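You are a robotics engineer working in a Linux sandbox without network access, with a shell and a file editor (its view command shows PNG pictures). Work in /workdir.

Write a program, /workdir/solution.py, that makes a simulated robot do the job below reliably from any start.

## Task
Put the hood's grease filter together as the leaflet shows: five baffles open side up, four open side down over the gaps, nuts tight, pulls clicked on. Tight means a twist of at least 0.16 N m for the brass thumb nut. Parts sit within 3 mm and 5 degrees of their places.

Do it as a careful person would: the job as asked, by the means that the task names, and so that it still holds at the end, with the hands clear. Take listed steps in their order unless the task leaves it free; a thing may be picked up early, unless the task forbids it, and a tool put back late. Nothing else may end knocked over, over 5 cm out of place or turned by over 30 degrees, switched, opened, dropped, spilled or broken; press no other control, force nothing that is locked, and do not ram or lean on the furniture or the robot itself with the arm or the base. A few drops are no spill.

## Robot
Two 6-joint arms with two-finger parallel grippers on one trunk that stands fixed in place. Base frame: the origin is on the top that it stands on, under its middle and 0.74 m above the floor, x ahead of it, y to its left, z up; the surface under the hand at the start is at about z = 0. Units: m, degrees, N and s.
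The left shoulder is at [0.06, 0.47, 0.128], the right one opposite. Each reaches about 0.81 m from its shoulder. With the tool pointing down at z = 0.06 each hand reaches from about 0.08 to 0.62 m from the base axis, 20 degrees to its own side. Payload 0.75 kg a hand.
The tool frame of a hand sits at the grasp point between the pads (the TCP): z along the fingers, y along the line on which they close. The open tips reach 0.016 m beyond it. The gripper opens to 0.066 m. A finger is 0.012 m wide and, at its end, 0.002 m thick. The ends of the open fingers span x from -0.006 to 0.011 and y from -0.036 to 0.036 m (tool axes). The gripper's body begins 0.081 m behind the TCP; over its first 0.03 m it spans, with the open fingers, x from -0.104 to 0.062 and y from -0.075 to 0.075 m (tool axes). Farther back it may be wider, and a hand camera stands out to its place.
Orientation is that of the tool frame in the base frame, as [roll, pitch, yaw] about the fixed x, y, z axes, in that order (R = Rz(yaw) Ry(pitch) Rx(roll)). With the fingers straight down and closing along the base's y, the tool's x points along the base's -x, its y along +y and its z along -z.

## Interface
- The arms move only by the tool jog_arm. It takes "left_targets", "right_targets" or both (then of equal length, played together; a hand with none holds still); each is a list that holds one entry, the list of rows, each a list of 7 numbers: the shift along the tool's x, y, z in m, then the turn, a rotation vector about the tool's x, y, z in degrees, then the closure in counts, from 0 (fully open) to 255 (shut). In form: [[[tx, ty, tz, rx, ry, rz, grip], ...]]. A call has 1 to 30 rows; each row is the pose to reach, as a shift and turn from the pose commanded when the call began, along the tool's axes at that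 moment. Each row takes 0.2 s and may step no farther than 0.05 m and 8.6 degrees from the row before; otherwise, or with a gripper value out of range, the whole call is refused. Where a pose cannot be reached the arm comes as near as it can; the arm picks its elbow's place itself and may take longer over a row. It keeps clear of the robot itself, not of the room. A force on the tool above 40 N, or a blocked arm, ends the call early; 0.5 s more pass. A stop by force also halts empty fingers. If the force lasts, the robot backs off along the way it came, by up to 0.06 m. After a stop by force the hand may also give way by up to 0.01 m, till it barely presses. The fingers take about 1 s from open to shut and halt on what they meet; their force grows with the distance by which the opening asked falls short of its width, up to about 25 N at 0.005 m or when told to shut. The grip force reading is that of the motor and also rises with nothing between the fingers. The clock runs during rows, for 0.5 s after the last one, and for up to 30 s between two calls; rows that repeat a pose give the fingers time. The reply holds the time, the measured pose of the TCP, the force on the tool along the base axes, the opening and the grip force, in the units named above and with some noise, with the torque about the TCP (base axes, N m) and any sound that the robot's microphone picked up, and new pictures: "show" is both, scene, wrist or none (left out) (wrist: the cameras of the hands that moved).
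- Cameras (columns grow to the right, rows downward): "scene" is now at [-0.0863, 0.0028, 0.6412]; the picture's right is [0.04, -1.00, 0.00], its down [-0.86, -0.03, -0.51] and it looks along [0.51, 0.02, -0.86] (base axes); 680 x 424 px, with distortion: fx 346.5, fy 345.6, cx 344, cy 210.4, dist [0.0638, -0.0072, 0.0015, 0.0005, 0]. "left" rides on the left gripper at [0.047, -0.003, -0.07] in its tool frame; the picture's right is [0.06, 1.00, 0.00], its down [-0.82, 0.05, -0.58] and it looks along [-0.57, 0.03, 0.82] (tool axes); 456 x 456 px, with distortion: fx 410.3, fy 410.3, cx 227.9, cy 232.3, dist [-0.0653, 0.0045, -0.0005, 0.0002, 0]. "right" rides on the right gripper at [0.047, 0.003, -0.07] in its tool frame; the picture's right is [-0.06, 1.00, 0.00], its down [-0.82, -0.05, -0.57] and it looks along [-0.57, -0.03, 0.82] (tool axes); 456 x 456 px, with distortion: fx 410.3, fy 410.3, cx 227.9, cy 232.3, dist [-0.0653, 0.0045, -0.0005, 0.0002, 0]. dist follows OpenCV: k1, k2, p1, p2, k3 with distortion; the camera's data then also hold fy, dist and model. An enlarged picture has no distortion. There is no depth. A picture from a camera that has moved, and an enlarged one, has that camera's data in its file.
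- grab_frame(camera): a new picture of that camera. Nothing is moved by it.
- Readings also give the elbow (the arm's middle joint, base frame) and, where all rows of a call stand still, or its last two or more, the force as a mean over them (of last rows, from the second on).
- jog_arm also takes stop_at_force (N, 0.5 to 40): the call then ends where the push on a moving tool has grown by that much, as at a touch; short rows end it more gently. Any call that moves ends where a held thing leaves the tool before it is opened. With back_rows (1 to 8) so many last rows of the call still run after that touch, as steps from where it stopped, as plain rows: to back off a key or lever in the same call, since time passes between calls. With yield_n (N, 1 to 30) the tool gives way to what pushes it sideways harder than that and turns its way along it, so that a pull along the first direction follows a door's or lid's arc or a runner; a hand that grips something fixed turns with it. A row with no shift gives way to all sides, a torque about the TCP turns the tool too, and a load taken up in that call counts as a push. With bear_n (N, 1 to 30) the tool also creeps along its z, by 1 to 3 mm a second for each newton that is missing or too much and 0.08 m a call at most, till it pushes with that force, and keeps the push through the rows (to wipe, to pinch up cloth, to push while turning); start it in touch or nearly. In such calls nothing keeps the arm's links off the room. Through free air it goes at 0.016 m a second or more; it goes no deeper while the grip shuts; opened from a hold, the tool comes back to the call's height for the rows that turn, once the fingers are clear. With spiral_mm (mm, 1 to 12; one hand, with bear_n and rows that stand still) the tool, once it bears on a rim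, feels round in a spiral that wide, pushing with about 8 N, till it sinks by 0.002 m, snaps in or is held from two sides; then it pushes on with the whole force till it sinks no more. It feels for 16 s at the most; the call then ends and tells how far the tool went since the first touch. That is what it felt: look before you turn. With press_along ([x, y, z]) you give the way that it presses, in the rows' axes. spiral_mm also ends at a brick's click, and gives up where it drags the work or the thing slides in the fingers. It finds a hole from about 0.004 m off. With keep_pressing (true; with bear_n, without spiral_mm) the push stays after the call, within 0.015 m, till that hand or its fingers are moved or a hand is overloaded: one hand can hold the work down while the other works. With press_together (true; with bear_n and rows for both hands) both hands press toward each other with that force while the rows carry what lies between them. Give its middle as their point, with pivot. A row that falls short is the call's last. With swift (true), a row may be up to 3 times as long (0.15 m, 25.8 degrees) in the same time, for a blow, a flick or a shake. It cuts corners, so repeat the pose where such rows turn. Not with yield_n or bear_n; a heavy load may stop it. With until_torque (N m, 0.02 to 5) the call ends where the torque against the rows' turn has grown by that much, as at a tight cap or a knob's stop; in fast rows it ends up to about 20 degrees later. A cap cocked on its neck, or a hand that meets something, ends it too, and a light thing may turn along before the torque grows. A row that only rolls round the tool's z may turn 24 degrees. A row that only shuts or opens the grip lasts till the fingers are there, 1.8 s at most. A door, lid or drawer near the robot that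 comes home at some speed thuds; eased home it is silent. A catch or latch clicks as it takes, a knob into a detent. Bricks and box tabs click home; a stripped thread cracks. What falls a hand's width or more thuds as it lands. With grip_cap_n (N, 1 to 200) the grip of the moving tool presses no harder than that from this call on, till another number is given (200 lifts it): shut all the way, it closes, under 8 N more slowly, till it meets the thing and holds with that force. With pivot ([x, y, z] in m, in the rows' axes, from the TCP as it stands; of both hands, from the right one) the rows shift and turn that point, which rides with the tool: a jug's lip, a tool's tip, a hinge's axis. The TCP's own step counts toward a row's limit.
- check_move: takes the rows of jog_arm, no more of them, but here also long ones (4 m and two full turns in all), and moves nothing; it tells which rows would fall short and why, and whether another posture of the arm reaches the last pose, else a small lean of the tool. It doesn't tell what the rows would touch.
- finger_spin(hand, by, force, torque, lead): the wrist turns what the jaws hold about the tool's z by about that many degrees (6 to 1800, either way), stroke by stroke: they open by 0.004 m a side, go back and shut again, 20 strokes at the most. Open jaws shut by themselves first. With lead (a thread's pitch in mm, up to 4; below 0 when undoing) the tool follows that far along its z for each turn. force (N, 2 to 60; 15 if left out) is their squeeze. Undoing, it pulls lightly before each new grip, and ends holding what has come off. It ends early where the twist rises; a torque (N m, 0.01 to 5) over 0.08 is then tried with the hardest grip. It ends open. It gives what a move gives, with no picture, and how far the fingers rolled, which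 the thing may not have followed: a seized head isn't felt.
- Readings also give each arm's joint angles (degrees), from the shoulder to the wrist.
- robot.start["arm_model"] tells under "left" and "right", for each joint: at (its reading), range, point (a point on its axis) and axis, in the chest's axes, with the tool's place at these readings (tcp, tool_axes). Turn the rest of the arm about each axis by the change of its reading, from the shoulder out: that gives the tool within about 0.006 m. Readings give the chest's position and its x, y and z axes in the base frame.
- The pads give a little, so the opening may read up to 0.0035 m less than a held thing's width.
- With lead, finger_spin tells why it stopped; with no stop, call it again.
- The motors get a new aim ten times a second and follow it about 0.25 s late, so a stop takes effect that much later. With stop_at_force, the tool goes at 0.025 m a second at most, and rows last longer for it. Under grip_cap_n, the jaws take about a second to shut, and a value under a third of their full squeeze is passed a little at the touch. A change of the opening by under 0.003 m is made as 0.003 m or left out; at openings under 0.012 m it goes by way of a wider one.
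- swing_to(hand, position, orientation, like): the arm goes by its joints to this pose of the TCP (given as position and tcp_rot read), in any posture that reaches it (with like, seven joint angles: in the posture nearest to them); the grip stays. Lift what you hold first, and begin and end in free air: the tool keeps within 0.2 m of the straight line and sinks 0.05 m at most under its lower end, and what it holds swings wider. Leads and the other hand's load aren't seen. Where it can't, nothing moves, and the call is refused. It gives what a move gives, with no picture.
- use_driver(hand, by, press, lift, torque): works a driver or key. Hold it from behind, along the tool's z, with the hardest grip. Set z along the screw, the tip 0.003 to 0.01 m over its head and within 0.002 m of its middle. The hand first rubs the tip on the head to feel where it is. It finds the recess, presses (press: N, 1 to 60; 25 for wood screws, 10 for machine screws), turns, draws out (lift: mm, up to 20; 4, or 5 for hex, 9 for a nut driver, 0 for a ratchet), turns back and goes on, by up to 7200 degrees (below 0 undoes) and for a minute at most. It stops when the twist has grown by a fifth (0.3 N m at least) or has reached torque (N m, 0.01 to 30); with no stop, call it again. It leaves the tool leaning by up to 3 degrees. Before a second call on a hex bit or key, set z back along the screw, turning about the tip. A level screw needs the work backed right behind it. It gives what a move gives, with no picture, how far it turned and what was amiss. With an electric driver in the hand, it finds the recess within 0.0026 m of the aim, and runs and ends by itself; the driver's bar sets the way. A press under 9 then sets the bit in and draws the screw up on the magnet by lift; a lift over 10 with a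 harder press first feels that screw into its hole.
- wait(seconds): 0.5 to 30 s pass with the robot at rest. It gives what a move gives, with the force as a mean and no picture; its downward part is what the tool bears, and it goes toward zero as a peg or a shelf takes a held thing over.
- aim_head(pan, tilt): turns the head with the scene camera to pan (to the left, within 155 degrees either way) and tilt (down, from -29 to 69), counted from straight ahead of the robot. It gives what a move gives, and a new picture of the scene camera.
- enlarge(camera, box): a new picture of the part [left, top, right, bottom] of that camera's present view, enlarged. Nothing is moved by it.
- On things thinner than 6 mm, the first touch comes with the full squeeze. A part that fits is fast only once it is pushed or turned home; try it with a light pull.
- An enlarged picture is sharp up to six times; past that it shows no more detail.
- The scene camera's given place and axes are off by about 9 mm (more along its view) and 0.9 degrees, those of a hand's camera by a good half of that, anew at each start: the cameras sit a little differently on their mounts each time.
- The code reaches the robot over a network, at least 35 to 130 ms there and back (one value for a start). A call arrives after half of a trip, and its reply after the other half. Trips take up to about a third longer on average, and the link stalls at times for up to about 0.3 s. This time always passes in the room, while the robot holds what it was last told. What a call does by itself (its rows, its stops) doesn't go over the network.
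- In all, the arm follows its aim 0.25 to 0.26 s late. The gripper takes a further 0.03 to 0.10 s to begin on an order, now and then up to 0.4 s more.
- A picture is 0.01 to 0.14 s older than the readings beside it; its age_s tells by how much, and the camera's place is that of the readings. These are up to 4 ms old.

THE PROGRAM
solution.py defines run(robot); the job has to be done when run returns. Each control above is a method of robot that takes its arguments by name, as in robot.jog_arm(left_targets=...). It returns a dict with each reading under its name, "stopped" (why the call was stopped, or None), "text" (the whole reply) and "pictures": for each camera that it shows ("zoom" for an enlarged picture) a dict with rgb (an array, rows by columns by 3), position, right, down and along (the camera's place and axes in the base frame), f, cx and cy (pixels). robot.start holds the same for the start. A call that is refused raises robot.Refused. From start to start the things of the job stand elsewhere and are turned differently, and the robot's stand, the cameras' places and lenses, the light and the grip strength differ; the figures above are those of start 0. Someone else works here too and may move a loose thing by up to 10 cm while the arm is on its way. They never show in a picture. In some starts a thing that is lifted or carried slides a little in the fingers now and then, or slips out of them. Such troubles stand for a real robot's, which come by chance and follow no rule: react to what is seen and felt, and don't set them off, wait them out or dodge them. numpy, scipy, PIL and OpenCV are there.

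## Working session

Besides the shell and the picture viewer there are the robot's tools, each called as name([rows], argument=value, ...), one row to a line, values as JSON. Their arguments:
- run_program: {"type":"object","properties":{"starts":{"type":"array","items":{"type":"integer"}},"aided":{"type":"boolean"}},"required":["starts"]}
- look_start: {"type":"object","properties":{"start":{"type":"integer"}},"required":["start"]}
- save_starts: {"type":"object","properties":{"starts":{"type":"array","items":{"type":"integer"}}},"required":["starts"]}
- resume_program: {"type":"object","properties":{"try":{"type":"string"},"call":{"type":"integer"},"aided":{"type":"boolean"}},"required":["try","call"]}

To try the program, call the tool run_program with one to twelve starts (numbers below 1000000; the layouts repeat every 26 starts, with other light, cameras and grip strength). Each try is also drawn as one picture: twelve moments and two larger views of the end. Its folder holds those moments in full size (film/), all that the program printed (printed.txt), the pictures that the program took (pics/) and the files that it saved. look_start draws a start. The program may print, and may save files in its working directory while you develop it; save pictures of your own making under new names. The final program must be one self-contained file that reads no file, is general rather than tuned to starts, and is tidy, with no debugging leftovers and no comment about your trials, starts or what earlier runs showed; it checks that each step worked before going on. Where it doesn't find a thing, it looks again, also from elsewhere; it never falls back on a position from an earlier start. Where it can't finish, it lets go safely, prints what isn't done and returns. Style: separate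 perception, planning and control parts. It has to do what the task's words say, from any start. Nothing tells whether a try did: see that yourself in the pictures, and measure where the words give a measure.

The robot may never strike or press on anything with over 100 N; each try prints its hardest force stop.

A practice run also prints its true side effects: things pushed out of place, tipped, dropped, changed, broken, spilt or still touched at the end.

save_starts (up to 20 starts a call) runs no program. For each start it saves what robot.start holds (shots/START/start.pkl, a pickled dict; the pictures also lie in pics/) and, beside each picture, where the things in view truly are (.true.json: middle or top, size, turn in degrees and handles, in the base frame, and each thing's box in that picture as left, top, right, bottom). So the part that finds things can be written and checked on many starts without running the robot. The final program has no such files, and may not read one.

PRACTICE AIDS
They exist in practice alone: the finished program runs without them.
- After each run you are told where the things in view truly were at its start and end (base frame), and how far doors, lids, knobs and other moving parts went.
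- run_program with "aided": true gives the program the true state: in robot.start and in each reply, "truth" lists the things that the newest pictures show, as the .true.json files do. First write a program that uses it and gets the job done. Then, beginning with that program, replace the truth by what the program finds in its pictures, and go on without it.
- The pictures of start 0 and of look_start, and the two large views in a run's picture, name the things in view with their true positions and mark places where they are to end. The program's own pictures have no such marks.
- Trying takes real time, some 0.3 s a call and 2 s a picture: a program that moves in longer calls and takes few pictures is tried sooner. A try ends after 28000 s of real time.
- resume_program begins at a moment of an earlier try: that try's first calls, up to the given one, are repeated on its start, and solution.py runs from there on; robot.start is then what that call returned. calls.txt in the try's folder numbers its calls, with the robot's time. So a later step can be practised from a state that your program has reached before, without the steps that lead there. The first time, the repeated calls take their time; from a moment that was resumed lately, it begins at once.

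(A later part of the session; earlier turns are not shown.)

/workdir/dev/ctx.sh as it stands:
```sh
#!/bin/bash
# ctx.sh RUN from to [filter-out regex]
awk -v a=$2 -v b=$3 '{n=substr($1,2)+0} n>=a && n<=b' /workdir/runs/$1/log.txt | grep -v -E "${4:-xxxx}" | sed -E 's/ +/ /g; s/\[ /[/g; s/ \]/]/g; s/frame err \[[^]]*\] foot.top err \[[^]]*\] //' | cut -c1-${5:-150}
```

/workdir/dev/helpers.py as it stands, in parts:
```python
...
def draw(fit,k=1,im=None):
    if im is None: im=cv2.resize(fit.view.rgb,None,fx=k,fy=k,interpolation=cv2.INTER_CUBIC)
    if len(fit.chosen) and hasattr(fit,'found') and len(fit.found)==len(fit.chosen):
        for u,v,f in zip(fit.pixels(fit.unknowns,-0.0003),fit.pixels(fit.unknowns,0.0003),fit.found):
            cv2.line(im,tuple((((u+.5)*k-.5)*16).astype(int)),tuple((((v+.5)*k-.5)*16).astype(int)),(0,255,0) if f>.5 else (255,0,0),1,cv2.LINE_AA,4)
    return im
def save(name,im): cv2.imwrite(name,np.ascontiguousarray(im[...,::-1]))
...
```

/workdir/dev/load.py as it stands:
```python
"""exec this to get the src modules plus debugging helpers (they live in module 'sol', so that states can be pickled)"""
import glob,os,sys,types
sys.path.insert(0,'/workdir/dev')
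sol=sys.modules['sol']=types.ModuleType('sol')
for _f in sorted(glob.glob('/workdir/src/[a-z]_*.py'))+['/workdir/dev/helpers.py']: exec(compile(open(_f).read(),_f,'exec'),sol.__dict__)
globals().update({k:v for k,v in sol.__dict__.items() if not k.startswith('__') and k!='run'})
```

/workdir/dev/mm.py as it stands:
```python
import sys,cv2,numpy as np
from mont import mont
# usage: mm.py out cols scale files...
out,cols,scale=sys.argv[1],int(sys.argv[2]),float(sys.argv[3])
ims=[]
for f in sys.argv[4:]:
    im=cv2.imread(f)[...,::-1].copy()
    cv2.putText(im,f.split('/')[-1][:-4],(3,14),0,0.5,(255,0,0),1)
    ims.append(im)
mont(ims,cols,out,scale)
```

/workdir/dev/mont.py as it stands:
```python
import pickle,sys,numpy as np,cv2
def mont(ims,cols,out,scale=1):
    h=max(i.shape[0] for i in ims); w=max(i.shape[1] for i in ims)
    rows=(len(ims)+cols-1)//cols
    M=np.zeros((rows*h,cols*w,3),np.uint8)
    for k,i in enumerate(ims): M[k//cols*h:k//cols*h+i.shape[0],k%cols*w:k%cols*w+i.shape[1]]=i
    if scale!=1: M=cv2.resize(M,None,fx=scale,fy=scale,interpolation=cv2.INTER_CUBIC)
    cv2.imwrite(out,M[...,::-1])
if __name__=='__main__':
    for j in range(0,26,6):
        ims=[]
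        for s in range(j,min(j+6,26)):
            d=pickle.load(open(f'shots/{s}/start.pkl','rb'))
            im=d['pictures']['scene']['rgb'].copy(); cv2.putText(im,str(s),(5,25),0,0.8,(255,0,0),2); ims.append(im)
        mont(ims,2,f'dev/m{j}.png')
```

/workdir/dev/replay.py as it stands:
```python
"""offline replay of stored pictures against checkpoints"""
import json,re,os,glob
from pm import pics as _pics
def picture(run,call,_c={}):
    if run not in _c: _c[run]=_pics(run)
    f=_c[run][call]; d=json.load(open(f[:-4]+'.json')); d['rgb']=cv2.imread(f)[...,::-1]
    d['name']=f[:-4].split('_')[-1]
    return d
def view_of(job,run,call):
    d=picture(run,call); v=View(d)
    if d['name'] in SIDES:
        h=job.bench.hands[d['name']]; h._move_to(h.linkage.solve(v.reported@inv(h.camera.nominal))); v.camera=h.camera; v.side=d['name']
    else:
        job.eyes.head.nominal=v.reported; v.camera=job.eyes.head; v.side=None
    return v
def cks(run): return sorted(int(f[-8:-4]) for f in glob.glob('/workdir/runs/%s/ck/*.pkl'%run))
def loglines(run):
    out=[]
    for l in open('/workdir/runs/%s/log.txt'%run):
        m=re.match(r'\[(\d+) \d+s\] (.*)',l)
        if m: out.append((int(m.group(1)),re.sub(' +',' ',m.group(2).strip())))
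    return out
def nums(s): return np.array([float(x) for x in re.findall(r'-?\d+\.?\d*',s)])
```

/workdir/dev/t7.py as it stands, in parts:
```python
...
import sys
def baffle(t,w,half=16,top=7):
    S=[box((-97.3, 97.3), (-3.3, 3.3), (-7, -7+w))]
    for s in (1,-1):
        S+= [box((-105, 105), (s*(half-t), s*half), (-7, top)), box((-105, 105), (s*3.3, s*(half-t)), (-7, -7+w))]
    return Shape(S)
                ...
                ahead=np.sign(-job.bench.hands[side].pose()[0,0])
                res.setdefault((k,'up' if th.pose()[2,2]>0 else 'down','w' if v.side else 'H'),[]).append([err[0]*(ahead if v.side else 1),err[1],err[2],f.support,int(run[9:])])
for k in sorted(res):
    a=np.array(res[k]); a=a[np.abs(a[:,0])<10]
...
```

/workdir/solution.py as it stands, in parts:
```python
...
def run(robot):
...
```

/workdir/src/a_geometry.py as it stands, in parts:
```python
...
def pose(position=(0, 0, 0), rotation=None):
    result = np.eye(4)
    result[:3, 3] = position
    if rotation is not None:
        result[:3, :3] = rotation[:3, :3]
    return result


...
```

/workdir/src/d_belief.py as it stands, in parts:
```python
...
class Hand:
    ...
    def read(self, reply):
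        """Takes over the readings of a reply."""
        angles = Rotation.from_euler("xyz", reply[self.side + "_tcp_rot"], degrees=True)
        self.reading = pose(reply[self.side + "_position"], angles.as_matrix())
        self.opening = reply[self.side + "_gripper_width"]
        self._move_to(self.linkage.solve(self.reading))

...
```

```bash
cd /workdir; python - <<'E'
s=open('dev/t7.py').read()
s=s.replace("def baffle(t,w,half=16,top=7):","def baffle(t,w,a=0.35,half=16,top=7):")
s=s.replace("box((-105, 105), (s*(half-t), s*half), (-7, top))","np.vstack([box((-105, 105), (s*(half-t), s*half), (-7,)),box((-105, 105), (s*(half-t+a), s*(half-a)), (top,))])")
s=s.replace("int(run[9:])])","int(run[9:])])\n                if abs(err[0])>2.2 and k==sys.argv[1]: print(run,n,'w' if v.side else 'H','up' if th.pose()[2,2]>0 else 'down',err.round(1),'%.2f'%f.support); save('/tmp/e_%s_%d.png'%(run[9:],n),draw(f))")
open('dev/t7.py','w').write(s)
E
export OMP_NUM_THREADS=1 OPENBLAS_NUM_THREADS=1; (python dev/t7.py 1.2,0.8,0.35 1.2,1.2,0.35 > /tmp/o1 &  python dev/t7.py 1.0,0.8,0.25 1.2,0.5,0.4 | grep -v "^025" > /tmp/o2; wait); cat /tmp/o1 /tmp/o2
```

```text
025_start0 153 w up [-4.   1.1  3. ] 0.80
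025_start0 291 w down [ 8.1  0.6 -0.5] 0.58
025_start0 312 w down [ 8.6  0.6 -0.2] 0.55
025_start27 90 w up [-10.    0.8   1.3] 0.63
025_start27 119 w up [-2.5  0.3  1.5] 0.77
025_start27 203 w up [-3.3  0.4  2.7] 0.76
025_start27 238 w up [-3.4 -0.1  1.7] 0.79
025_start28 87 w up [-13.3  -0.4   0.6] 0.67
025_start28 88 H up [-3.2 -0.2  2.1] 0.86
025_start28 116 w up [-3.1  0.2  1.3] 0.77
025_start28 117 H up [-2.3  0.2 -0.1] 0.93
025_start35 88 w up [-3.2  0.5  2.1] 0.78
025_start35 114 w up [-2.2  0.1  1.7] 0.81
025_start35 234 w up [-2.4  0.3  1.8] 0.76
025_start37 118 w up [-2.3  0.9  2. ] 0.79
025_start37 147 w up [-4.6  1.1  3.3] 0.83
025_start37 148 H up [-2.3  0.9  3. ] 0.95
025_start38 144 w up [-2.5 -0.3  2.2] 0.78
025_start38 274 w down [ 9.2  0.9 -0.9] 0.69
025_start38 301 w down [ 9.8  0.7 -0.8] 0.70
025_start38 328 w down [ 8.1  1.1 -1.5] 0.71
('1.2,0.8,0.35', 'down', 'H') 23 / 23 median [ 0.44  0.3  -0.56  0.91] std [0.57 0.39 0.74] by run [0.7, 0.0, 0.3, 0.9, 0.5, 0.7]
('1.2,0.8,0.35', 'down', 'w') 23 / 23 median [ 0.08  0.41 -0.21  0.73] std [3.82 0.43 0.6 ] by run [4.3, -0.7, -0.1, -0.6, -0.8, 8.7]
('1.2,0.8,0.35', 'up', 'H') 33 / 33 median [-0.47  0.27  0.2   0.9 ] std [0.98 0.55 1.16] by run [-0.8, -0.8, -0.9, 0.2, -1.4, -0.3, -0.3]
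('1.2,0.8,0.35', 'up', 'w') 31 / 33 median [-1.78  0.27  1.57  0.8 ] std [1.06 0.63 0.73] by run [-1.6, -2.9, -1.3, -2.2, -0.8, -2.1, -1.1]
('1.2,1.2,0.35', 'down', 'H') 23 / 23 median [ 0.61  0.33 -0.54  0.91] std [0.52 0.38 0.75] by run [0.8, 0.4, 0.4, 1.0, 0.6, 0.9]
('1.2,1.2,0.35', 'down', 'w') 22 / 23 median [-0.09  0.38 -0.16  0.76] std [3.53 0.44 0.62] by run [4.3, -0.7, -0.1, -0.6, -1.0, 8.0]
('1.2,1.2,0.35', 'up', 'H') 33 / 33 median [-0.42  0.26  0.19  0.91] std [1.02 0.55 1.18] by run [-0.9, -0.8, -0.8, 0.2, -1.4, -0.4, -0.1]
('1.2,1.2,0.35', 'up', 'w') 31 / 33 median [-1.82  0.28  1.36  0.79] std [1.16 0.63 0.68] by run [-1.6, -3.2, -1.3, -2.5, -1.0, -2.1, -1.2]
('1.0,0.8,0.25', 'down', 'H') 23 / 23 median [ 0.52  0.3  -0.56  0.92] std [0.64 0.4  0.66] by run [0.4, 0.1, 0.1, 0.9, 0.6, 1.0]
('1.0,0.8,0.25', 'down', 'w') 22 / 23 median [ 0.08  0.47 -0.13  0.76] std [3.87 0.41 0.62] by run [4.3, -0.7, -0.1, -0.4, -0.8, 8.6]
('1.0,0.8,0.25', 'up', 'H') 33 / 33 median [-0.16  0.26 -0.18  0.91] std [0.9  0.55 1.06] by run [-0.4, -0.3, -0.7, 0.4, -1.2, 0.1, -0.1]
('1.0,0.8,0.25', 'up', 'w') 31 / 33 median [-0.35  0.28  0.85  0.81] std [1.13 0.62 0.65] by run [-0.1, -1.5, 0.1, -1.0, 0.6, -0.6, 0.1]
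('1.2,0.5,0.4', 'down', 'H') 23 / 23 median [ 0.55  0.29 -0.83  0.92] std [0.58 0.39 0.7 ] by run [0.6, 0.2, 0.5, 0.8, 0.5, 0.9]
('1.2,0.5,0.4', 'down', 'w') 23 / 23 median [-0.11  0.41 -0.18  0.74] std [3.42 0.43 0.58] by run [4.3, -0.7, -0.1, -0.1, -1.2, 4.0]
('1.2,0.5,0.4', 'up', 'H') 33 / 33 median [-0.5   0.25  0.13  0.9 ] std [1.06 0.55 1.22] by run [-0.7, -0.9, -0.7, 0.3, -1.2, -0.2, -0.1]
('1.2,0.5,0.4', 'up', 'w') 31 / 33 median [-2.27  0.33  1.99  0.81] std [0.98 0.63 0.79] by run [-1.7, -3.2, -1.7, -2.3, -1.3, -2.7, -1.5]
```

```bash
cd /workdir; export OMP_NUM_THREADS=1 OPENBLAS_NUM_THREADS=1; cd dev; python mm.py ../a.png 3 0.9 /tmp/e_0_291.png /tmp/e_38_274.png /tmp/e_38_301.png /tmp/e_28_87.png /tmp/e_27_90.png /tmp/e_38_328.png; cd ..; (python dev/t7.py 1.0,1.0,0 1.0,0.8,0.1| grep -v "^025" > /tmp/o1 &  python dev/t7.py 0.9,0.9,0.15 1.0,0.5,0 | grep -v "^025" > /tmp/o2; wait); cat /tmp/o1 /tmp/o2 | grep up
```

```text
('1.0,0.8,0.1', 'up', 'H') 33 / 33 median [-0.16  0.27 -0.08  0.91] std [0.94 0.55 1.  ] by run [-0.5, -0.0, -0.7, 0.3, -1.4, -0.1, -0.0]
('1.0,0.8,0.1', 'up', 'w') 31 / 33 median [0.44 0.29 0.84 0.8 ] std [0.75 0.63 0.6 ] by run [0.5, -0.5, 0.7, 0.3, 1.2, 0.2, 0.6]
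('1.0,1.0,0', 'up', 'H') 33 / 33 median [-0.06  0.26 -0.15  0.89] std [0.98 0.55 1.02] by run [-0.5, -0.1, -0.7, 0.3, -1.3, 0.2, 0.0]
('1.0,1.0,0', 'up', 'w') 31 / 33 median [0.5  0.3  0.78 0.78] std [0.67 0.64 0.62] by run [0.5, -0.2, 0.4, 0.4, 1.3, 0.4, 0.8]
('0.9,0.9,0.15', 'up', 'H') 33 / 33 median [-0.01  0.27 -0.2   0.92] std [0.91 0.55 1.06] by run [-0.3, 0.1, -0.7, 0.5, -1.2, 0.1, -0.0]
('0.9,0.9,0.15', 'up', 'w') 31 / 33 median [0.39 0.28 0.43 0.81] std [1.06 0.62 0.62] by run [0.5, -0.6, 0.9, 0.1, 1.4, 0.2, 0.7]
('1.0,0.5,0', 'up', 'H') 33 / 33 median [-0.08  0.26 -0.08  0.89] std [0.95 0.55 1.03] by run [-0.4, -0.0, -0.5, 0.3, -1.3, -0.0, -0.0]
('1.0,0.5,0', 'up', 'w') 31 / 33 median [1.12 0.31 1.01 0.76] std [0.6  0.64 0.61] by run [0.9, 0.6, 1.1, 0.8, 1.9, 1.0, 1.2]
```

View /workdir/a.png

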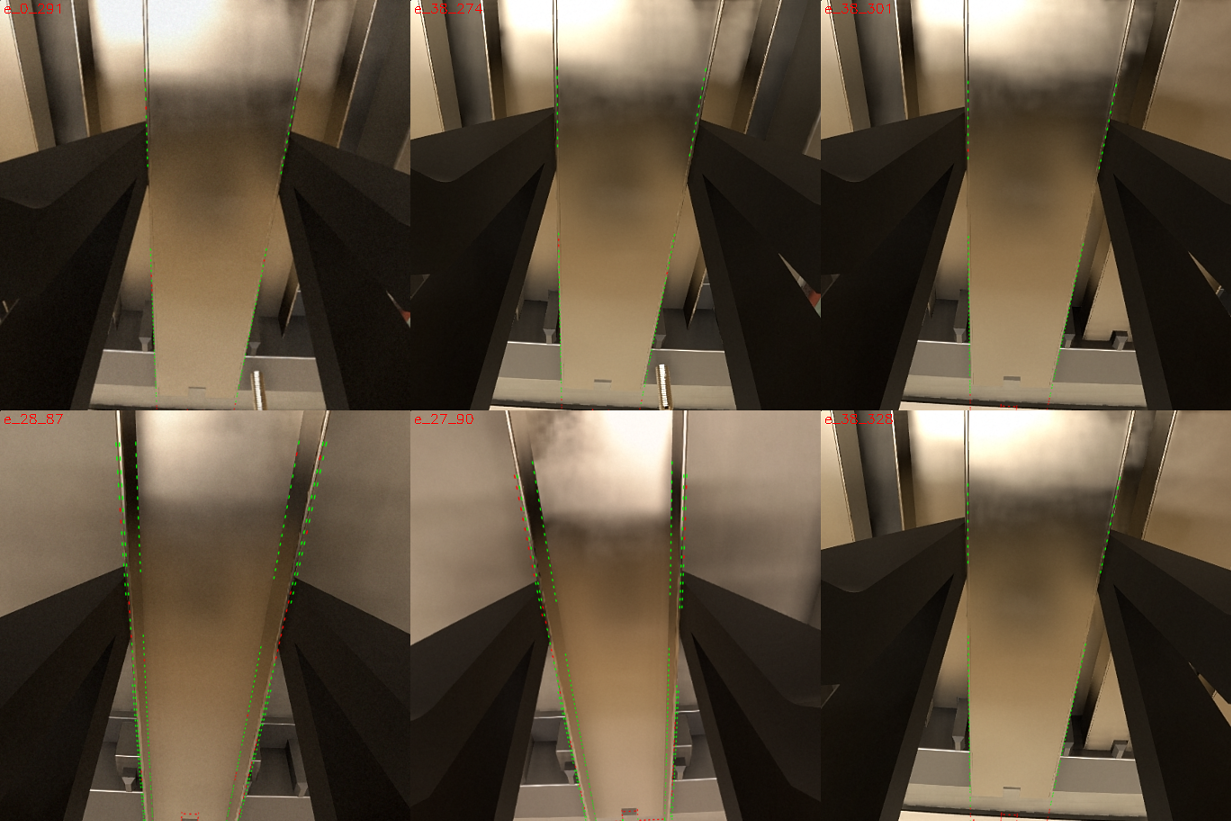

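```bash
cd /workdir; for r in 016_start0 017_start0; do echo == $r; grep -n -B3 -A8 finger_spin runs/$r/solution.py | cut -c1-200 | head -50; grep -c . runs/$r/printed.txt; cut -c1-200 runs/$r/printed.txt | tail -32; done
```

```text
== 016_start0
26-    head(w,pts,frame,w.bar,b); log('err',err())
27-    checkpoint(w,'nut down')
28-    for k in range(2):
29:        r=w.link.call('finger_spin',hand=s,by=360,lead=1,torque=.2); log(r['text']); log('err',err(),F(w,s),h.opening)
30-        head(w,pts,frame,w.bar)
12
Traceback (most recent call last):
  File "solution.py", line 17, in run
    go(w,s,at(.09)); look(w,s,frame,w.bar,b); log('err',err())
           ~~^^^^^
  File "solution.py", line 15, in at
    def at(z): return flat(*seat(z)[:3,3],45*DEG)@DOWN@pose(-b.local()[:3,3])
                      ~~~~~~~~~~~~~~~~~~~~~~~~~~~^~~~~
ValueError: matmul: Input operand 1 has a mismatch in its core dimension 0, with gufunc signature (n?,k),(k,m?)->(n?,m?) (size 3 is different from 4)
== 017_start0
26-    head(w,pts,frame,w.bar,b); log('err',err())
27-    checkpoint(w,'nut down')
28-    for k in range(2):
29:        r=w.link.call('finger_spin',hand=s,by=360,lead=1,torque=.2); log(r['text']); log('err',err(),F(w,s),h.opening)
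30-        head(w,pts,frame,w.bar)
0
```

```bash
cd /workdir; dev/ctx.sh 025_start28 490 600 "ok w frame|NO w frame|dq|TRUTH" 110 | head -130
```

```text
[491 634s] ok w nut 0.68 ext 96 u 1.0 [0.4 0.1 -0.4 0. 0.1 0.] of 0.68/28 0.75/34 (#0)
[491 634s] ok H frame 0.84 ext 127 u 0.8 [-0.1 -0.3 -0. -0. 0. 0.] of 0.84/57 0.85/58 (#0)
[491 634s] ok H nut 0.85 ext 39 u 0.5 [0.1 -0.1 0. 0. -0. 0.] of 0.85/18 0.85/18 (#0)
[491 634s] misfit 0.4 -0.3 [0.1 0.4 -0.3 -0. 0. 0.]
[491 634s] CK real 1401 cpu 93 open [4, 2]
[491 634s] UPRIGHT right [-168. 168.]
[495 643s] slid r 78 [2.1 0.2 2.5 0.3 -0.2 -0.2] [0. 1. 2.]
[498 645s] slid r 56 [1.1 0.4 0. 0.2 -0.1 -0.1] [1. 1. 2.]
[499 646s] open r 0 -> 24.2 [-0. 0. 6.] [0.5 0.5 -0.5 0.2 -0.2 -0.1]
[500 651s] roll 102 twist 0.02 
[501 652s] open r 36 -> 36.2 [-0. 1. 1.] [0.7 1.1 -1.1 0.2 0.2 -0.1]
[503 656s] open r 0 -> 24.2 [-1. -2. 1.] [0.4 0. -2.6 -0.1 0.1 -0.3]
[504 660s] STOPPED jog_arm stopped in row 10 (right hand): the torque grew by the amount asked; the commanded 
[504 660s] TEXT jog_arm ['stopped in row 10 (right hand): the torque grew by the amount asked; the commanded p
[504 660s] roll 38 twist -0.06 STOP
[515 675s] tightened 0.05 friction 0.03
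[516 676s] open r 36 -> 35.9 [0. 2. -3.] [0.5 1. -1.1 0. 0.1 0.9]
[518 680s] open r 0 -> 23.3 [0. 2. -3.] [0.5 3.1 2.2 0.5 0.1 1.]
[519 685s] roll 102 twist 0.04 
[520 686s] open r 36 -> 36.2 [2. 6. -2.] [0.6 3.3 1.9 0.6 0. 1.2]
[523 690s] slid r 60 [1.4 3. 4.6 0.8 -0.1 0.6] [-0. -3. 1.]
[524 692s] open r 0 -> 23.2 [-2. -7. -0.] [2.3 3.5 5.2 0.9 -0. 0.3]
[525 696s] roll 102 twist 0.05 
[526 697s] open r 36 -> 36.1 [-0. -1. -1.] [-0.7 5.7 4.9 1.2 -0.2 1.1]
[528 701s] open r 0 -> 23.2 [-2. -4. 1.] [0.6 4.9 5.5 1. -0.2 0.4]
[529 706s] roll 102 twist 0.04 
[530 707s] open r 36 -> 36.1 [1. -2. -1.] [-0.2 5.1 5. 1. -0. 0.8]
[532 711s] open r 0 -> 23.2 [-2. -3. -1.] [0.9 5.3 5.3 1. -0.2 0.6]
[533 716s] roll 102 twist 0.04 
[534 716s] open r 36 -> 36.1 [-0. -1. -0.] [0.1 5.2 4.7 1. -0. 1.]
[537 721s] slid r 64 [1.6 3.6 8.2 1.4 -0.2 0.4] [-2. -6. -0.]
[538 722s] open r 0 -> 23.2 [-2. -6. 0.] [2. 3.6 8.3 1.3 -0.3 0.4]
[539 727s] roll 102 twist 0.03 
[540 728s] open r 36 -> 36.1 [0. -2. 0.] [-0.8 4.8 7.4 0.9 -0.3 1.]
[542 732s] open r 0 -> 23.2 [-2. -5. 0.] [1. 4.2 7.7 0.8 -0.4 0.6]
[543 737s] STOPPED jog_arm stopped in row 12 (right hand): the torque grew by the amount asked; the commanded 
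[543 737s] TEXT jog_arm ['stopped in row 12 (right hand): the torque grew by the amount asked; the commanded p
[543 737s] roll 100 twist -0.14 STOP
[548 743s] tightened 0.29 friction 0.04
[549 744s] open r 36 -> 36.1 [-0. 3. 0.] [0.8 4. 6.9 0.9 -0.2 1.]
[550 745s] slid r 112 [0.4 3.1 6.6 0.8 -0.2 0.9] [-0. -0. -4.]
[552 745s] ok w nut 0.74 ext 93 u 0.4 [-0.1 -0.1 -0.2 -0. 0. -0.] of 0.74/33 0.62/20 (#0)
[552 745s] ok H frame 0.85 ext 189 u 2.0 [-0.5 1.4 -0. -0. 0. 0.2] of 0.85/85 0.84/85 (#0)
[552 745s] ok H nut 0.85 ext 71 u 0.5 [0. 0.1 0.1 0. -0. -0.] of 0.85/33 0.84/32 (#0)
[552 745s] misfit 0.2 -0.1 [-0.1 -0.1 -0.1 0. 0. -0.]
[552 745s] CK real 1632 cpu 95 open [3, 2]
[552 745s] PICK thumb nut [121. -100.] right (293 -461 6.5 yaw 0.0 tilt 0.7) grip [2.3 0. 13.9 -0. -7.5 0.] 0.
[555 750s] try thumb nut (293 -461 6.5 yaw 0.0 tilt 0.7)
[555 750s] ok w nut 0.84 ext 87 u 1.1 [0.7 -1.8 -0.8 0.1 0.1 0.] of 0.84/40 0.58/17 (#0)
[556 752s] slid r 49 [1.9 0.2 1.2 0.3 -0.1 -0.] [1. 0. 2.]
[557 752s] ok w nut 0.85 ext 97 u 1.9 [1. 0.8 -0.2 -0.2 0. 0.] of 0.85/43 0.85/45 (#0)
[558 754s] slid r 20 [0.7 -0.6 0.4 0.1 -0.1 -0.] [0. 0. 5.]
[559 755s] open r 0 -> 25.0 [-3. -4. 9.] [0.6 -5. 0.1 -0.4 -0.1 -0.2]
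[560 757s] slid r 104 [0.5 -0.5 -0.9 -0.2 0.2 0.1] [1. 1. -3.]
[561 757s] ok w nut 0.91 ext 79 u 0.9 [0.2 -0.2 0.6 0.3 -0.1 -0.1] of 0.91/41 0.91/41 (#0)
[561 757s] CK real 1659 cpu 96 open [3, 2]
[561 757s] MOVE seat right (451 -25 46.7 yaw 44.2 tilt 0.1) held [2.8 0.3 13.8 -0.3 -7.5 0.1] 0.4s
[563 761s] ok w nut 0.90 ext 81 u 0.5 [0. -0. -0. 0.1 0. -0.1] of 0.90/42 0.92/42 (#0)
[564 763s] slid r 69 [-0.6 0.8 -5.1 -0.4 0.1 -0.] [9. 11. 0.]
[566 763s] ok w nut 0.87 ext 80 u 0.7 [-0.1 -0. 0.1 0.1 0.1 -0.] of 0.87/38 0.86/37 (#0)
[566 763s] ok H frame 0.86 ext 273 u 1.0 [-0.1 0.2 -0. 0. 0. 0.1] of 0.86/129 0.86/127 (#0)
[566 763s] ok H nut 0.99 ext 31 u 0.3 [-0.1 -0. 0. 0. 0. -0.] of 0.99/19 0.99/22 (#0)
[566 763s] misfit 1.3 -5.5 [-0.7 1.1 -5.5 -0.4 0.1 -0.1]
[567 765s] slid r 74 [-1.2 0.4 -0.3 -0. 0.1 -0.1] [10. 11. 1.]
[568 765s] ok w nut 0.89 ext 81 u 0.5 [-0.1 -0. 0.1 0. 0.1 -0.1] of 0.89/41 0.88/40 (#0)
[568 765s] misfit 2.4 -0.9 [-2.3 0.1 -0.9 -0.2 0.3 -0.2]
[569 767s] slid r 78 [1.5 2. 4.4 0.6 -0.5 -0.2] [-5. -6. -2.]
[570 767s] ok w nut 0.84 ext 81 u 0.3 [-0. 0. 0. 0. 0. -0.1] of 0.84/37 0.85/37 (#0)
[570 767s] misfit 2.7 4.6 [1.2 2.3 4.6 0.6 -0.4 -0.3]
[571 768s] slid r 73 [-0.7 -1.3 -1.3 -0.2 0.2 0.2] [2. 1. 2.]
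[572 768s] ok w nut 0.88 ext 82 u 0.3 [-0. -0. 0. 0. 0. -0.] of 0.88/41 0.85/38 (#0)
[572 768s] misfit 1.6 -1.2 [-0.9 -1.3 -1.2 -0.3 0.2 0.1]
[573 770s] slid r 60 [0.4 0.1 1.6 0.1 0. -0.1] [-2. -2. 1.]
[574 770s] ok w nut 0.88 ext 82 u 0.4 [-0. 0. 0. 0. 0. -0.1] of 0.88/40 0.89/39 (#0)
[574 770s] misfit 0.6 1.6 [-0. 0.6 1.6 0.1 0.1 -0.2]
[574 770s] misfit 0.6 1.6 [-0. 0.6 1.6 0.1 0.1 -0.2]
[575 772s] open r 33 -> 32.8 [1. 3. 3.] [0.9 -0.1 1.3 0.1 -0.1 -0.1]
[576 773s] slid r 103 [0.7 -1.5 -1.7 -0.1 0. -0.1] [-7. -8. -2.]
[578 773s] ok w nut 0.82 ext 94 u 0.6 [0.1 -0. -0.3 0.1 0.1 -0.] of 0.82/41 0.82/41 (#0)
[578 773s] ok H frame 0.84 ext 269 u 0.7 [-0.2 -0. -0. 0. 0. -0.] of 0.84/122 0.87/134 (#0)
[578 773s] ok H nut 0.95 ext 77 u 0.6 [-0.1 -0.1 -2.4 1.7 1.4 0.3] of 0.84/33 0.95/43 (#1)
[578 773s] misfit 0.2 -2.6 [0.1 -0.1 -2.7 0.2 2.2 0.3]
[578 773s] CK real 1708 cpu 100 open [3, 2]
[578 773s] UPRIGHT right [-168. 168.]
[582 782s] slid r 76 [1.6 -0.3 0.9 0.1 -0.1 -0.] [-6. -8. -1.]
[585 784s] slid r 56 [2.2 0.6 0.4 0.2 -0.3 0.] [-8. -9. -2.]
[586 785s] open r 0 -> 24.7 [7. 7. 6.] [1.8 1.5 -2.1 0.3 -0.2 0.1]
[587 787s] STOPPED jog_arm stopped in row 5 (right hand): the torque grew by the amount asked; the commanded p
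[587 787s] TEXT jog_arm ['stopped in row 5 (right hand): the torque grew by the amount asked; the commanded po
[587 787s] roll -87 twist -0.23 STOP
[589 789s] tightened 0.36 friction 0.04
[590 790s] open r 36 -> 35.6 [-7. -6. -13.] [0.3 -0.7 -0.6 -0. 0.3 1.3]
[591 792s] STOPPED jog_arm stopped in row 5 (right hand): the force on the tool passed its limit at 40 N (the 
[591 792s] TEXT jog_arm ['stops so far: 1, the hardest at 40 N', 'stopped in row 5 (right hand): the force on 
[591 792s] SETBACK the right arm stopped: stopped in row 5 (right hand): the force on the tool passed its limi
[592 794s] TEXT jog_arm ['stops so far: 1, the hardest at 40 N']
[592 794s] slid r 54 [-2.5 -1.2 -51.1 -0.5 0.4 -0.5] [17. 20. -17.]
[592 794s] CK real 1769 cpu 100 open [3, 2]
[592 794s] UPRIGHT right [-168. 168.]
[593 795s] STOPPED swing_to stopped (right hand): the force on the tool passed its limit at 40 N (the readings
[594 798s] TEXT jog_arm ['stops so far: 2, the hardest at 40 N']
[596 800s] TEXT jog_arm ['stops so far: 2, the hardest at 40 N']
[596 800s] slid r 53 [14.8 1.7 -22.1 0.6 -0.7 -2.3] [16. 15. 28.]
[599 802s] TEXT jog_arm ['stops so far: 2, the hardest at 40 N']
[599 802s] slid r 53 [14.6 1.9 -2.2 1.7 -1.5 -2.1] [17. 14. 32.]
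[600 803s] TEXT jog_arm ['stops so far: 2, the hardest at 40 N']
[600 803s] open r 0 -> 20.6 [16. 16. 30.] [9.5 6.4 -1.7 1.4 -1.9 -0.3]
[600 803s] SETBACK the thumb nut isn't on its stud
```

```bash
cd /workdir; tail -40 runs/017_start0/log.txt | grep -v -E "^(left_|chest|head|right_elbow|right_joint)" | cut -c1-220; tail -12 runs/017_start0/calls.txt; cat runs/028_start28/solution.py | head -60; cat runs/028_start28/printed.txt | head -50
```

```text
right_gripper_width: 0.0564
right_grip_force: 0.0
fingers rolled: 321.0
strokes: 7
[166 248s] err (array([  -1.2,    0.4,    2.9,    5. ,    1.2, -102.5]), array([ 51.11,  69.36,  17.78,  -6.85,  90.44, 148.52])) [-2.8 -3.5 -0.9] 0.0564
[167 248s]   fit frame sup 0.83 ext 213 |u| 1.0 [-0.1 -0.   0.1  0.   0.   0. ] 0.08s
[167 248s]   fit bar sup 0.80 ext 41 |u| 0.5 [ 0. -0. -0.  0. -0. -0.] 0.03s
[168 275s] STOPPED finger_spin the arm has no room for the strokes
[168 275s] TEXT finger_spin ['fingers rolled: 3.0', 'strokes: 3', 'stopped: the arm has no room for the strokes']
[168 275s] time: 275.4
right_position: [0.4501, -0.0233, 0.048]
right_tcp_rot: [172.7, 0.5, 76.1]
right_force: [6.9, 6.4, 5.1]
right_ft_torque: [-0.04, 0.16, 0.02]
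right_gripper_width: 0.0239
right_grip_force: 12.9
fingers rolled: 3.0
strokes: 3
stopped: the arm has no room for the strokes
[168 275s] err (array([  -2.7,   -0.1,   -1.5,    5.3,    1.5, -109. ]), array([ 51.17,  67.96,  21.38,  -6.83,  88.04, 155.12])) [6.9 6.4 5.1] 0.0239
[169 275s]   fit frame sup 0.18 ext 215 |u| 0.3 [-0. -0. -0. -0.  0.  0.] 0.07s
[169 275s]   fit bar sup 0.54 ext 43 |u| 1.0 [ 0.  -0.  -0.1  0.   0.   0. ] 0.02s
158 183.6 s grab_frame
159 185.2 s jog_arm
160 185.2 s grab_frame
161 186.6 s jog_arm
162 186.6 s grab_frame
163 187.9 s jog_arm
164 188.0 s grab_frame
165 188.2 s enlarge
166 248.1 s finger_spin
167 248.2 s enlarge
168 275.4 s finger_spin
169 275.4 s enlarge
exec(open('/workdir/dev/load.py').read())
def run(robot):
    instrument(robot)
    job=restore('025_start28',578); Dbg.calls=587
    s=job.skills; link=s.link; link.reply=robot.start
    for h in job.bench.hands.values(): h.read(robot.start)
    job.eyes.wide=View(link.call('grab_frame',camera='scene')['pictures']['scene']); job.eyes.head.nominal=job.eyes.wide.reported
    seat=[q for q in job.open_seats()[0] if q.thing][0]
    c=(s.frame.pose()@seat.place)[:3,3]
    arm=s.arms['right']; arm.lose_track(); arm.closure=255
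    def rep(tag):
        r=link.reply; print(tag,'q',(arm.hand.joints/DEG).round(1),'tip',P(arm.hand.pose()),'w',r['right_gripper_width'],'F',np.round(r['right_force']),'T',r['right_ft_torque'])
    def look():
        job.eyes.from_head(c+box((-0.03,0.03),(-0.03,0.03),(-0.02,0.04)),0.0); job.eyes.from_hand('right')
    print(c*1000)
    rep('start'); look(); job.eyes.from_head(c+box((-0.14,0.14),(-0.14,0.14),(0,0.25)),0.0)
    link.call('wait',seconds=1); rep('wait')
    arm.open_to(0.036); rep('open'); look()
    for k in range(4):
        arm._jog([np.r_[0,0,-0.008,0,0,0]]); rep('up')
    look(); job.eyes.from_head(c+box((-0.14,0.14),(-0.14,0.14),(0,0.25)),0.0)
[450.52 -25.21  40.21]
start q [ 47.9  70.5  15.4   2.5  93.  -86.9] tip (449 -26 51.9 yaw -42.7 tilt 179.1) w 0.0238 F [-6. -7. -4.] T [-0.34, 0.21, -0.14]
wait q [ 47.9  70.6  15.4   2.5  93.  -87.5] tip (449 -26 51.9 yaw -42.1 tilt 179.1) w 0.0238 F [-6. -5. -4.] T [-0.26, 0.17, -0.11]
open q [ 47.9  70.4  15.6   2.4  92.2 -88. ] tip (451 -25 52.2 yaw -41.7 tilt 178.4) w 0.035 F [1. 1. 0.] T [0.03, -0.21, -0.04]
up q [ 47.9  70.6  15.4   2.6  93.7 -88. ] tip (448 -28 52.1 yaw -41.6 tilt 179.7) w 0.0354 F [ -9. -10. -11.] T [0.23, -0.25, 0.01]
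up q [ 47.9  71.3  13.7   2.6  95.3 -87.9] tip (446 -29 53.7 yaw -41.8 tilt 179.6) w 0.0355 F [ -9.  -9. -13.] T [0.4, -0.47, -0.14]
up q [ 48.   72.4   9.6   2.7  98.2 -87.8] tip (446 -27 63.5 yaw -41.7 tilt 179.6) w 0.0355 F [ -8.  -7. -14.] T [0.31, -0.45, -0.09]
up q [ 48.1  74.5   3.7   2.7 101.9 -87.5] tip (445 -27 71.9 yaw -41.9 tilt 179.6) w 0.0355 F [ -6.  -4. -13.] T [0.24, -0.54, -0.11]
```

```bash
cd /workdir; for r in 0 28 37; do echo == $r; n=$(grep -m1 -B400 "clamp bar doesn't go" runs/025_start$r/log.txt | grep "MOVE seat" | tail -1 | sed -E 's/^\[([0-9]+).*/\1/'); dev/ctx.sh 025_start$r $n $((n+20)) "frame|dq|CK" 120 | grep -E "MOVE|slid|TRUTH|misfit" | head -22; done; grep -h "TRUTH bar" runs/025_start*/log.txt | sed -E 's/ +/ /g' | cut -c1-130 | head -5
```

```text
== 0
[422 552s] MOVE seat right (208 72 31.2 yaw 90.8 tilt 0.1) held [1.9 0.4 12.2 0.2 -9.7 0.3] 0.2s
[425 558s] slid r 69 [-1.7 1.5 -0.4 0.2 0.1 0.3] [-0. 1. 1.]
[427 558s] misfit 4.7 0.1 [-3.6 1.3 -0.3 0.2 0.3 0.5]
[428 560s] slid r 69 [0.2 0.1 -0.6 -0.2 -0.3 0.1] [-2. -4. -3.]
[429 560s] misfit 0.9 -0.1 [0.4 -0.7 -0.5 -0.2 -0.2 0.1]
[430 562s] slid r 57 [0.3 0.4 0.2 0.1 -0.3 -0.2] [0. 1. -0.]
[431 562s] misfit 0.4 0.4 [0.1 -0.1 0.2 0.1 -0.1 -0.1]
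[431 562s] misfit 0.4 0.4 [0.1 -0.1 0.2 0.1 -0.1 -0.1]
[432 564s] slid r 46 [0.2 0.4 3.9 0.1 -0.2 -0.5] [0. -2. 12.]
[433 564s] misfit 1.0 4.5 [0.3 -0.2 4. 0.3 -0.2 -0.4]
[434 567s] slid r 46 [0. 0.1 3.9 0.3 -0.2 -0.4] [-3. -11. 3.]
[435 567s] misfit 1.0 4.6 [0.3 -0.3 4. 0.4 0. -0.4]
[436 568s] slid r 67 [-0.4 0.3 -3.2 -0.2 0. -0.1] [1. 2. -5.]
[438 570s] slid r 68 [0.2 1.9 -1.6 0.4 -0.1 -0.1] [1. 1. -2.]
[440 570s] misfit 1.2 -0.9 [0.2 1.1 -1.4 0.3 0. -0.1]
[441 571s] slid r 68 [-0.3 -0.3 -1.5 -0.3 0.1 -0.1] [-1. -0. -3.]
[442 571s] misfit 1.0 -0.9 [-0.1 -1. -1.3 -0.3 0.2 -0.1]
== 28
[405 545s] MOVE seat right (208 71 31.1 yaw -89.4 tilt 0.1) held [3.4 0.3 12.7 0. -0.2 0.2] 0.2s
[408 551s] slid r 69 [-0.1 0.1 -1.3 -0.3 0. -0.] [1. 1. 1.]
[410 551s] misfit 1.8 -0.5 [-1.7 -0.5 -1.2 -0.4 0.5 0.]
[411 552s] slid r 66 [-0.8 -0.4 -4.1 -0.2 0.3 0.1] [2. 9. -3.]
[412 552s] misfit 2.0 -3.5 [-1.6 -1.1 -3.9 -0.2 0.3 0.1]
[413 554s] slid r 70 [0.1 0.1 -0.1 -0.3 -0. 0.] [-2. -3. -3.]
[414 554s] misfit 1.1 0.3 [0. -1.1 -0.2 -0.3 -0.1 0.1]
[415 556s] slid r 58 [0.2 1. 1.5 0.2 -0.1 0.] [-0. -3. 0.]
[416 556s] misfit 0.4 1.9 [-0.1 0.3 1.4 0.3 -0.1 0.1]
[416 556s] misfit 0.4 1.9 [-0.1 0.3 1.4 0.3 -0.1 0.1]
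[417 558s] slid r 47 [0.3 1.3 4.3 0.4 -0.2 0.] [-1. -1. 7.]
[418 558s] misfit 1.4 4.9 [1. 1. 4.2 0.4 -0.3 -0.]
[419 561s] slid r 46 [1. 1.4 3.9 0.5 -0.3 -0.1] [-2. -11. 1.]
[420 561s] misfit 1.3 4.9 [1. 0.6 4. 0.5 -0.3 -0.1]
[421 563s] slid r 71 [0.4 1.1 0.3 0.2 -0. -0.1] [1. 5. -4.]
[423 564s] slid r 70 [0.6 1.6 0.8 0.4 -0.1 -0.2] [1. 2. -2.]
[425 564s] misfit 0.9 1.1 [0.5 0.6 0.7 0.2 -0.1 -0.1]
== 37
[376 488s] MOVE seat right (212 71 31.2 yaw 90.3 tilt 0.1) held [4.4 0.2 12.7 0.1 0.7 0.3] 0.2s
[379 494s] slid r 66 [0.3 -0.6 -3.9 -0.2 0. -0.1] [5. 14. -1.]
[381 494s] misfit 2.9 -3.9 [-2.5 -1.3 -4.2 -0.2 0.2 0.]
[382 495s] slid r 72 [0.3 0.3 1.8 0.1 0. -0.1] [-3. -12. -2.]
[383 495s] misfit 0.7 2.2 [-0.4 0.3 1.9 0.2 -0. -0.1]
[384 497s] slid r 59 [0.8 1. 2. 0.3 -0.1 -0.] [0. 2. 2.]
[385 497s] misfit 0.8 2.7 [0.2 0.8 2.2 0.3 -0.1 -0.]
[385 497s] misfit 0.8 2.7 [0.2 0.8 2.2 0.3 -0.1 -0.]
[386 499s] slid r 46 [1. 1. 3.8 0.3 -0. 0.] [-0. 2. 6.]
[387 499s] misfit 0.7 4.1 [-0.1 0.6 3.7 0.2 0. 0.1]
[388 502s] slid r 46 [0.7 0.7 3.9 -0.1 -0. 0.1] [-4. -12. 0.]
[389 502s] misfit 0.5 4.0 [-0. 0.4 3.8 -0.1 -0. 0.2]
[390 504s] slid r 68 [0.3 -0.1 -1.8 -0.2 -0.1 0.2] [0. 1. -5.]
[392 506s] slid r 70 [0.9 -0.4 0.3 -0.2 0.1 0.1] [1. 2. -3.]
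[394 506s] misfit 0.7 0.7 [-0.2 -0.6 0.3 -0.2 0. 0.1]
[395 508s] slid r 59 [1. 0.5 2.4 0.2 -0.1 0.1] [-2. -5. 0.]
[396 508s] misfit 0.9 2.8 [0.5 0.6 2.3 0.3 -0. 0.1]
[396 508s] misfit 0.9 2.8 [0.5 0.6 2.3 0.3 -0. 0.1]
[394 518s] TRUTH bar err [-0.5 1.1 0. ] frame err [-0.1 -0.6 -0. ] foot/top err [-0.3 0.4] true rel [163. 321. 89.] yaw -90.0 -89.
[396 521s] TRUTH bar err [-0.1 0.9 0.1] frame err [-0. -0.7 -0. ] foot/top err [ 0.3 -0.1] true rel [119. 0. 89.] yaw -89.0 -89.0 
[399 523s] TRUTH bar err [ 1.3 0.3 -0.7] frame err [-0.3 -0.6 -0. ] foot/top err [ 0.1 -0.6] true rel [119. 0. 53.] yaw -89.0 -89.
[401 525s] TRUTH bar err [ 0.6 1. -0. ] frame err [-0.3 -0.6 -0. ] foot/top err [ 0.1 -1.2] true rel [119. 1. 56.] yaw -89.0 -89.0
[403 526s] TRUTH bar err [1.7 0.8 0.2] frame err [-0.4 -0.6 -0. ] foot/top err [-0.1 -0.5] true rel [120. 0. 59.] yaw -89.0 -89.0 
```

```bash
cd /workdir; grep -E "PICK thumb|SETBACK|TEXT|try thumb|nut 0" runs/025_start35/log.txt | tail -32 | sed -E 's/ +/ /g' | cut -c1-330; grep -E "(NO|ok) w nut" runs/025_start{0,37,38}/log.txt | sed -E 's/ +/ /g' | cut -c1-120 | head -20
```

```text
[544 756s] ok w nut 0.89 ext 71 u 0.3 [-0. -0. 0.1 -0. 0.1 0.1] of 0.89/36 0.87/35 (#0)
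[544 756s] ok H nut 0.99 ext 30 u 0.3 [ 0. -0. 0.1 -0. 0. 0. ] of 0.99/18 0.99/17 (#0)
[546 758s] ok w nut 0.91 ext 71 u 0.7 [0. 0. 0. 0.1 0.1 0. ] of 0.91/37 0.92/38 (#0)
[550 761s] ok w nut 0.75 ext 94 u 0.7 [-0. -0.1 -0.4 0. 0. 0. ] of 0.75/34 0.72/31 (#0)
[550 761s] ok H nut 0.97 ext 73 u 0.6 [-0.3 -0.5 -2.3 2.1 0.8 -1.9] of 0.80/30 0.97/43 (#1)
[567 796s] TEXT jog_arm ['stopped in row 9 (right hand): the torque grew by the amount asked; the commanded pose is now the measured one']
[606 870s] TEXT jog_arm ['stopped in row 3 (right hand): the torque grew by the amount asked; the commanded pose is now the measured one']
[614 877s] ok w nut 0.75 ext 92 u 1.5 [-0.8 0.2 -0.5 -0. -0. -0. ] of 0.75/32 0.87/23 (#0)
[614 877s] ok H nut 0.92 ext 62 u 0.4 [ 0.1 -0.1 0.2 -0. -0. 0. ] of 0.92/34 0.89/30 (#0)
[614 877s] PICK thumb nut [121. 100.] right (122 -597 6.4 yaw -30.0 tilt 0.4) grip [ 5.7 0. 12.9 -0. 7.5 -0. ] 0.5s
[618 886s] try thumb nut (122 -597 6.4 yaw -30.0 tilt 0.4)
[618 886s] NO w nut 0.68 ext 84 u 0.6 [ 1.6 -1.5 0.1 -0.1 -0.3 0. ] of 0.68/25 0.60/18 (#0)
[618 886s] SETBACK the thumb nut isn't where it was
[634 902s] try thumb nut (121 -597 6.5 yaw 0.0 tilt 0.0)
[634 902s] ok w nut 0.75 ext 80 u 0.7 [ 0.4 -0.4 -0.4 -0. -0.4 -0. ] of 0.75/29 0.43/4 0.76/22 0.65/19 0.68/15 0.75/18 0.71/14 0.69/16 0.69/21 0.76/24 (#0)
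[634 902s] PICK thumb nut [121. 100.] right (68 -315 6.4 yaw 0.0 tilt 0.5) grip [ 7.2 0. 12. -0. 15. 0. ] 0.5s
[637 909s] try thumb nut (68 -315 6.4 yaw 0.0 tilt 0.5)
[637 909s] ok w nut 0.74 ext 72 u 0.8 [-0.4 0.6 -0.6 0. -0. -0. ] of 0.74/26 0.41/2 (#0)
[639 911s] ok w nut 0.90 ext 83 u 1.2 [ 0.6 0.4 -0.3 -0. -0.7 -0. ] of 0.90/43 0.89/41 (#0)
[640 912s] TEXT jog_arm ["right hand out of reach, approached as far as the arm can: row 2 (row 2: the arm would meet the robot's body; short by 0.009 m and 0.0 degrees)"]
[640 912s] SETBACK the right arm stopped: out of reach
[641 914s] PICK thumb nut [-121. 100.] right (121 -598 6.3 yaw -30.0 tilt 0.4) grip [ 5.7 0. 12.9 -0. 7.5 0. ] 0.5s
[644 918s] try thumb nut (121 -598 6.3 yaw -30.0 tilt 0.4)
[644 918s] ok w nut 0.72 ext 84 u 0.9 [ 2.1 -1.5 0.2 -0.1 -0.6 0. ] of 0.72/29 0.62/19 (#0)
[645 920s] TEXT jog_arm ["right hand out of reach, approached as far as the arm can: row 5 (row 5: the arm would meet the robot's body; short by 0.008 m and 0.0 degrees)"]
[645 920s] SETBACK the right arm stopped: out of reach
[646 922s] PICK thumb nut [-121. 100.] right (68 -314 6.0 yaw -0.0 tilt 0.8) grip [ 7.2 -0. 12. 0. 15. 0. ] 0.5s
[649 926s] try thumb nut (68 -314 6.0 yaw -0.0 tilt 0.8)
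[649 926s] ok w nut 0.69 ext 73 u 0.7 [-0.2 -0.6 -0.5 0. -0. 0. ] of 0.69/22 0.42/2 (#0)
[651 928s] ok w nut 0.87 ext 84 u 0.9 [ 0.5 0.2 -0.1 0. -0.6 -0. ] of 0.87/41 0.86/39 (#0)
[652 929s] TEXT jog_arm ["right hand out of reach, approached as far as the arm can: row 2 (row 2: the arm would meet the robot's body; short by 0.009 m and 0.0 degrees)"]
[652 929s] SETBACK the right arm stopped: out of reach
runs/025_start38/log.txt:[418 533s] ok w nut 0.74 ext 87 u 1.7 [ 0.9 0.3 -2.1 0.3 0.3 -0. ] of 0.74/29 0.51/11 (#0)
runs/025_start38/log.txt:[420 535s] ok w nut 0.74 ext 94 u 1.6 [ 0.3 0. -1.3 -0.2 0.1 -0. ] of 0.74/32 0.79/36 (#0)
runs/025_start38/log.txt:[424 540s] ok w nut 0.86 ext 82 u 1.4 [ 1.1 -0. 0.7 -0.3 -0.2 0. ] of 0.86/38 0.86/39 (#0)
runs/025_start38/log.txt:[426 543s] ok w nut 0.80 ext 70 u 1.2 [ 0. -0. -0. 0.1 0.3 0. ] of 0.80/28 0.63/11 (#0)
runs/025_start38/log.txt:[429 545s] ok w nut 0.84 ext 70 u 0.9 [ 0. -0. -0. 0.1 0.2 0. ] of 0.84/32 0.91/37 (#0)
runs/025_start38/log.txt:[431 547s] ok w nut 0.86 ext 70 u 0.6 [ 0. 0. -0. 0.1 0.1 0. ] of 0.86/33 0.85/32 (#0)
runs/025_start38/log.txt:[433 548s] ok w nut 0.86 ext 70 u 0.5 [ 0. -0. 0. 0.1 0.1 0. ] of 0.86/34 0.85/32 (#0)
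runs/025_start38/log.txt:[435 550s] ok w nut 0.89 ext 70 u 0.5 [ 0. 0. -0. 0.1 0.1 0. ] of 0.89/35 0.87/34 (#0)
runs/025_start38/log.txt:[437 552s] ok w nut 0.89 ext 70 u 0.4 [ 0. -0. -0. 0.1 0. 0. ] of 0.89/36 0.88/35 (#0)
runs/025_start38/log.txt:[441 555s] ok w nut 0.79 ext 92 u 2.0 [ 1. 0.1 -0.8 -0. 0. 0. ] of 0.79/35 0.81/39 (#0)
runs/025_start38/log.txt:[505 668s] ok w nut 0.75 ext 92 u 0.9 [-0. 0.1 -0.5 -0. 0. -0. ] of 0.75/33 0.89/36 (#0)
runs/025_start38/log.txt:[508 673s] ok w nut 0.76 ext 92 u 0.3 [ 0.8 0.3 -0.2 -0. 0. -0. ] of 0.76/35 0.59/20 (#0)
runs/025_start38/log.txt:[510 675s] ok w nut 0.82 ext 97 u 1.0 [ 0.4 0.5 -0.1 -0.1 -0.1 0. ] of 0.82/41 0.77/37 (#0)
runs/025_start38/log.txt:[514 680s] ok w nut 0.81 ext 74 u 0.5 [ 0. 0.1 0.3 0. -0. -0.1] of 0.81/32 0.81/32 (#0)
runs/025_start38/log.txt:[516 684s] ok w nut 0.86 ext 74 u 1.3 [ 0. -0. -0.1 -0. 0.2 -0.1] of 0.86/34 0.87/36 (#0)
runs/025_start38/log.txt:[519 685s] ok w nut 0.86 ext 74 u 0.8 [ 0. -0. -0.1 -0. 0. -0.1] of 0.86/35 0.84/34 (#0)
runs/025_start38/log.txt:[521 687s] ok w nut 0.91 ext 74 u 0.5 [ 0. -0. -0. -0. 0. -0.] of 0.91/39 0.89/37 (#0)
runs/025_start38/log.txt:[523 689s] ok w nut 0.88 ext 74 u 0.6 [ 0. -0. -0. -0. 0. -0.1] of 0.88/36 0.86/36 (#0)
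runs/025_start38/log.txt:[525 691s] ok w nut 0.92 ext 73 u 0.3 [ 0.6 -0. -0.6 -0.1 0.7 -0.1] of 0.68/22 0.92/39 (#1)
runs/025_start38/log.txt:[529 694s] ok w nut 0.72 ext 95 u 1.3 [ 0.3 0. -0.7 0. 0.1 -0. ] of 0.72/31 0.78/38 (#0)
```

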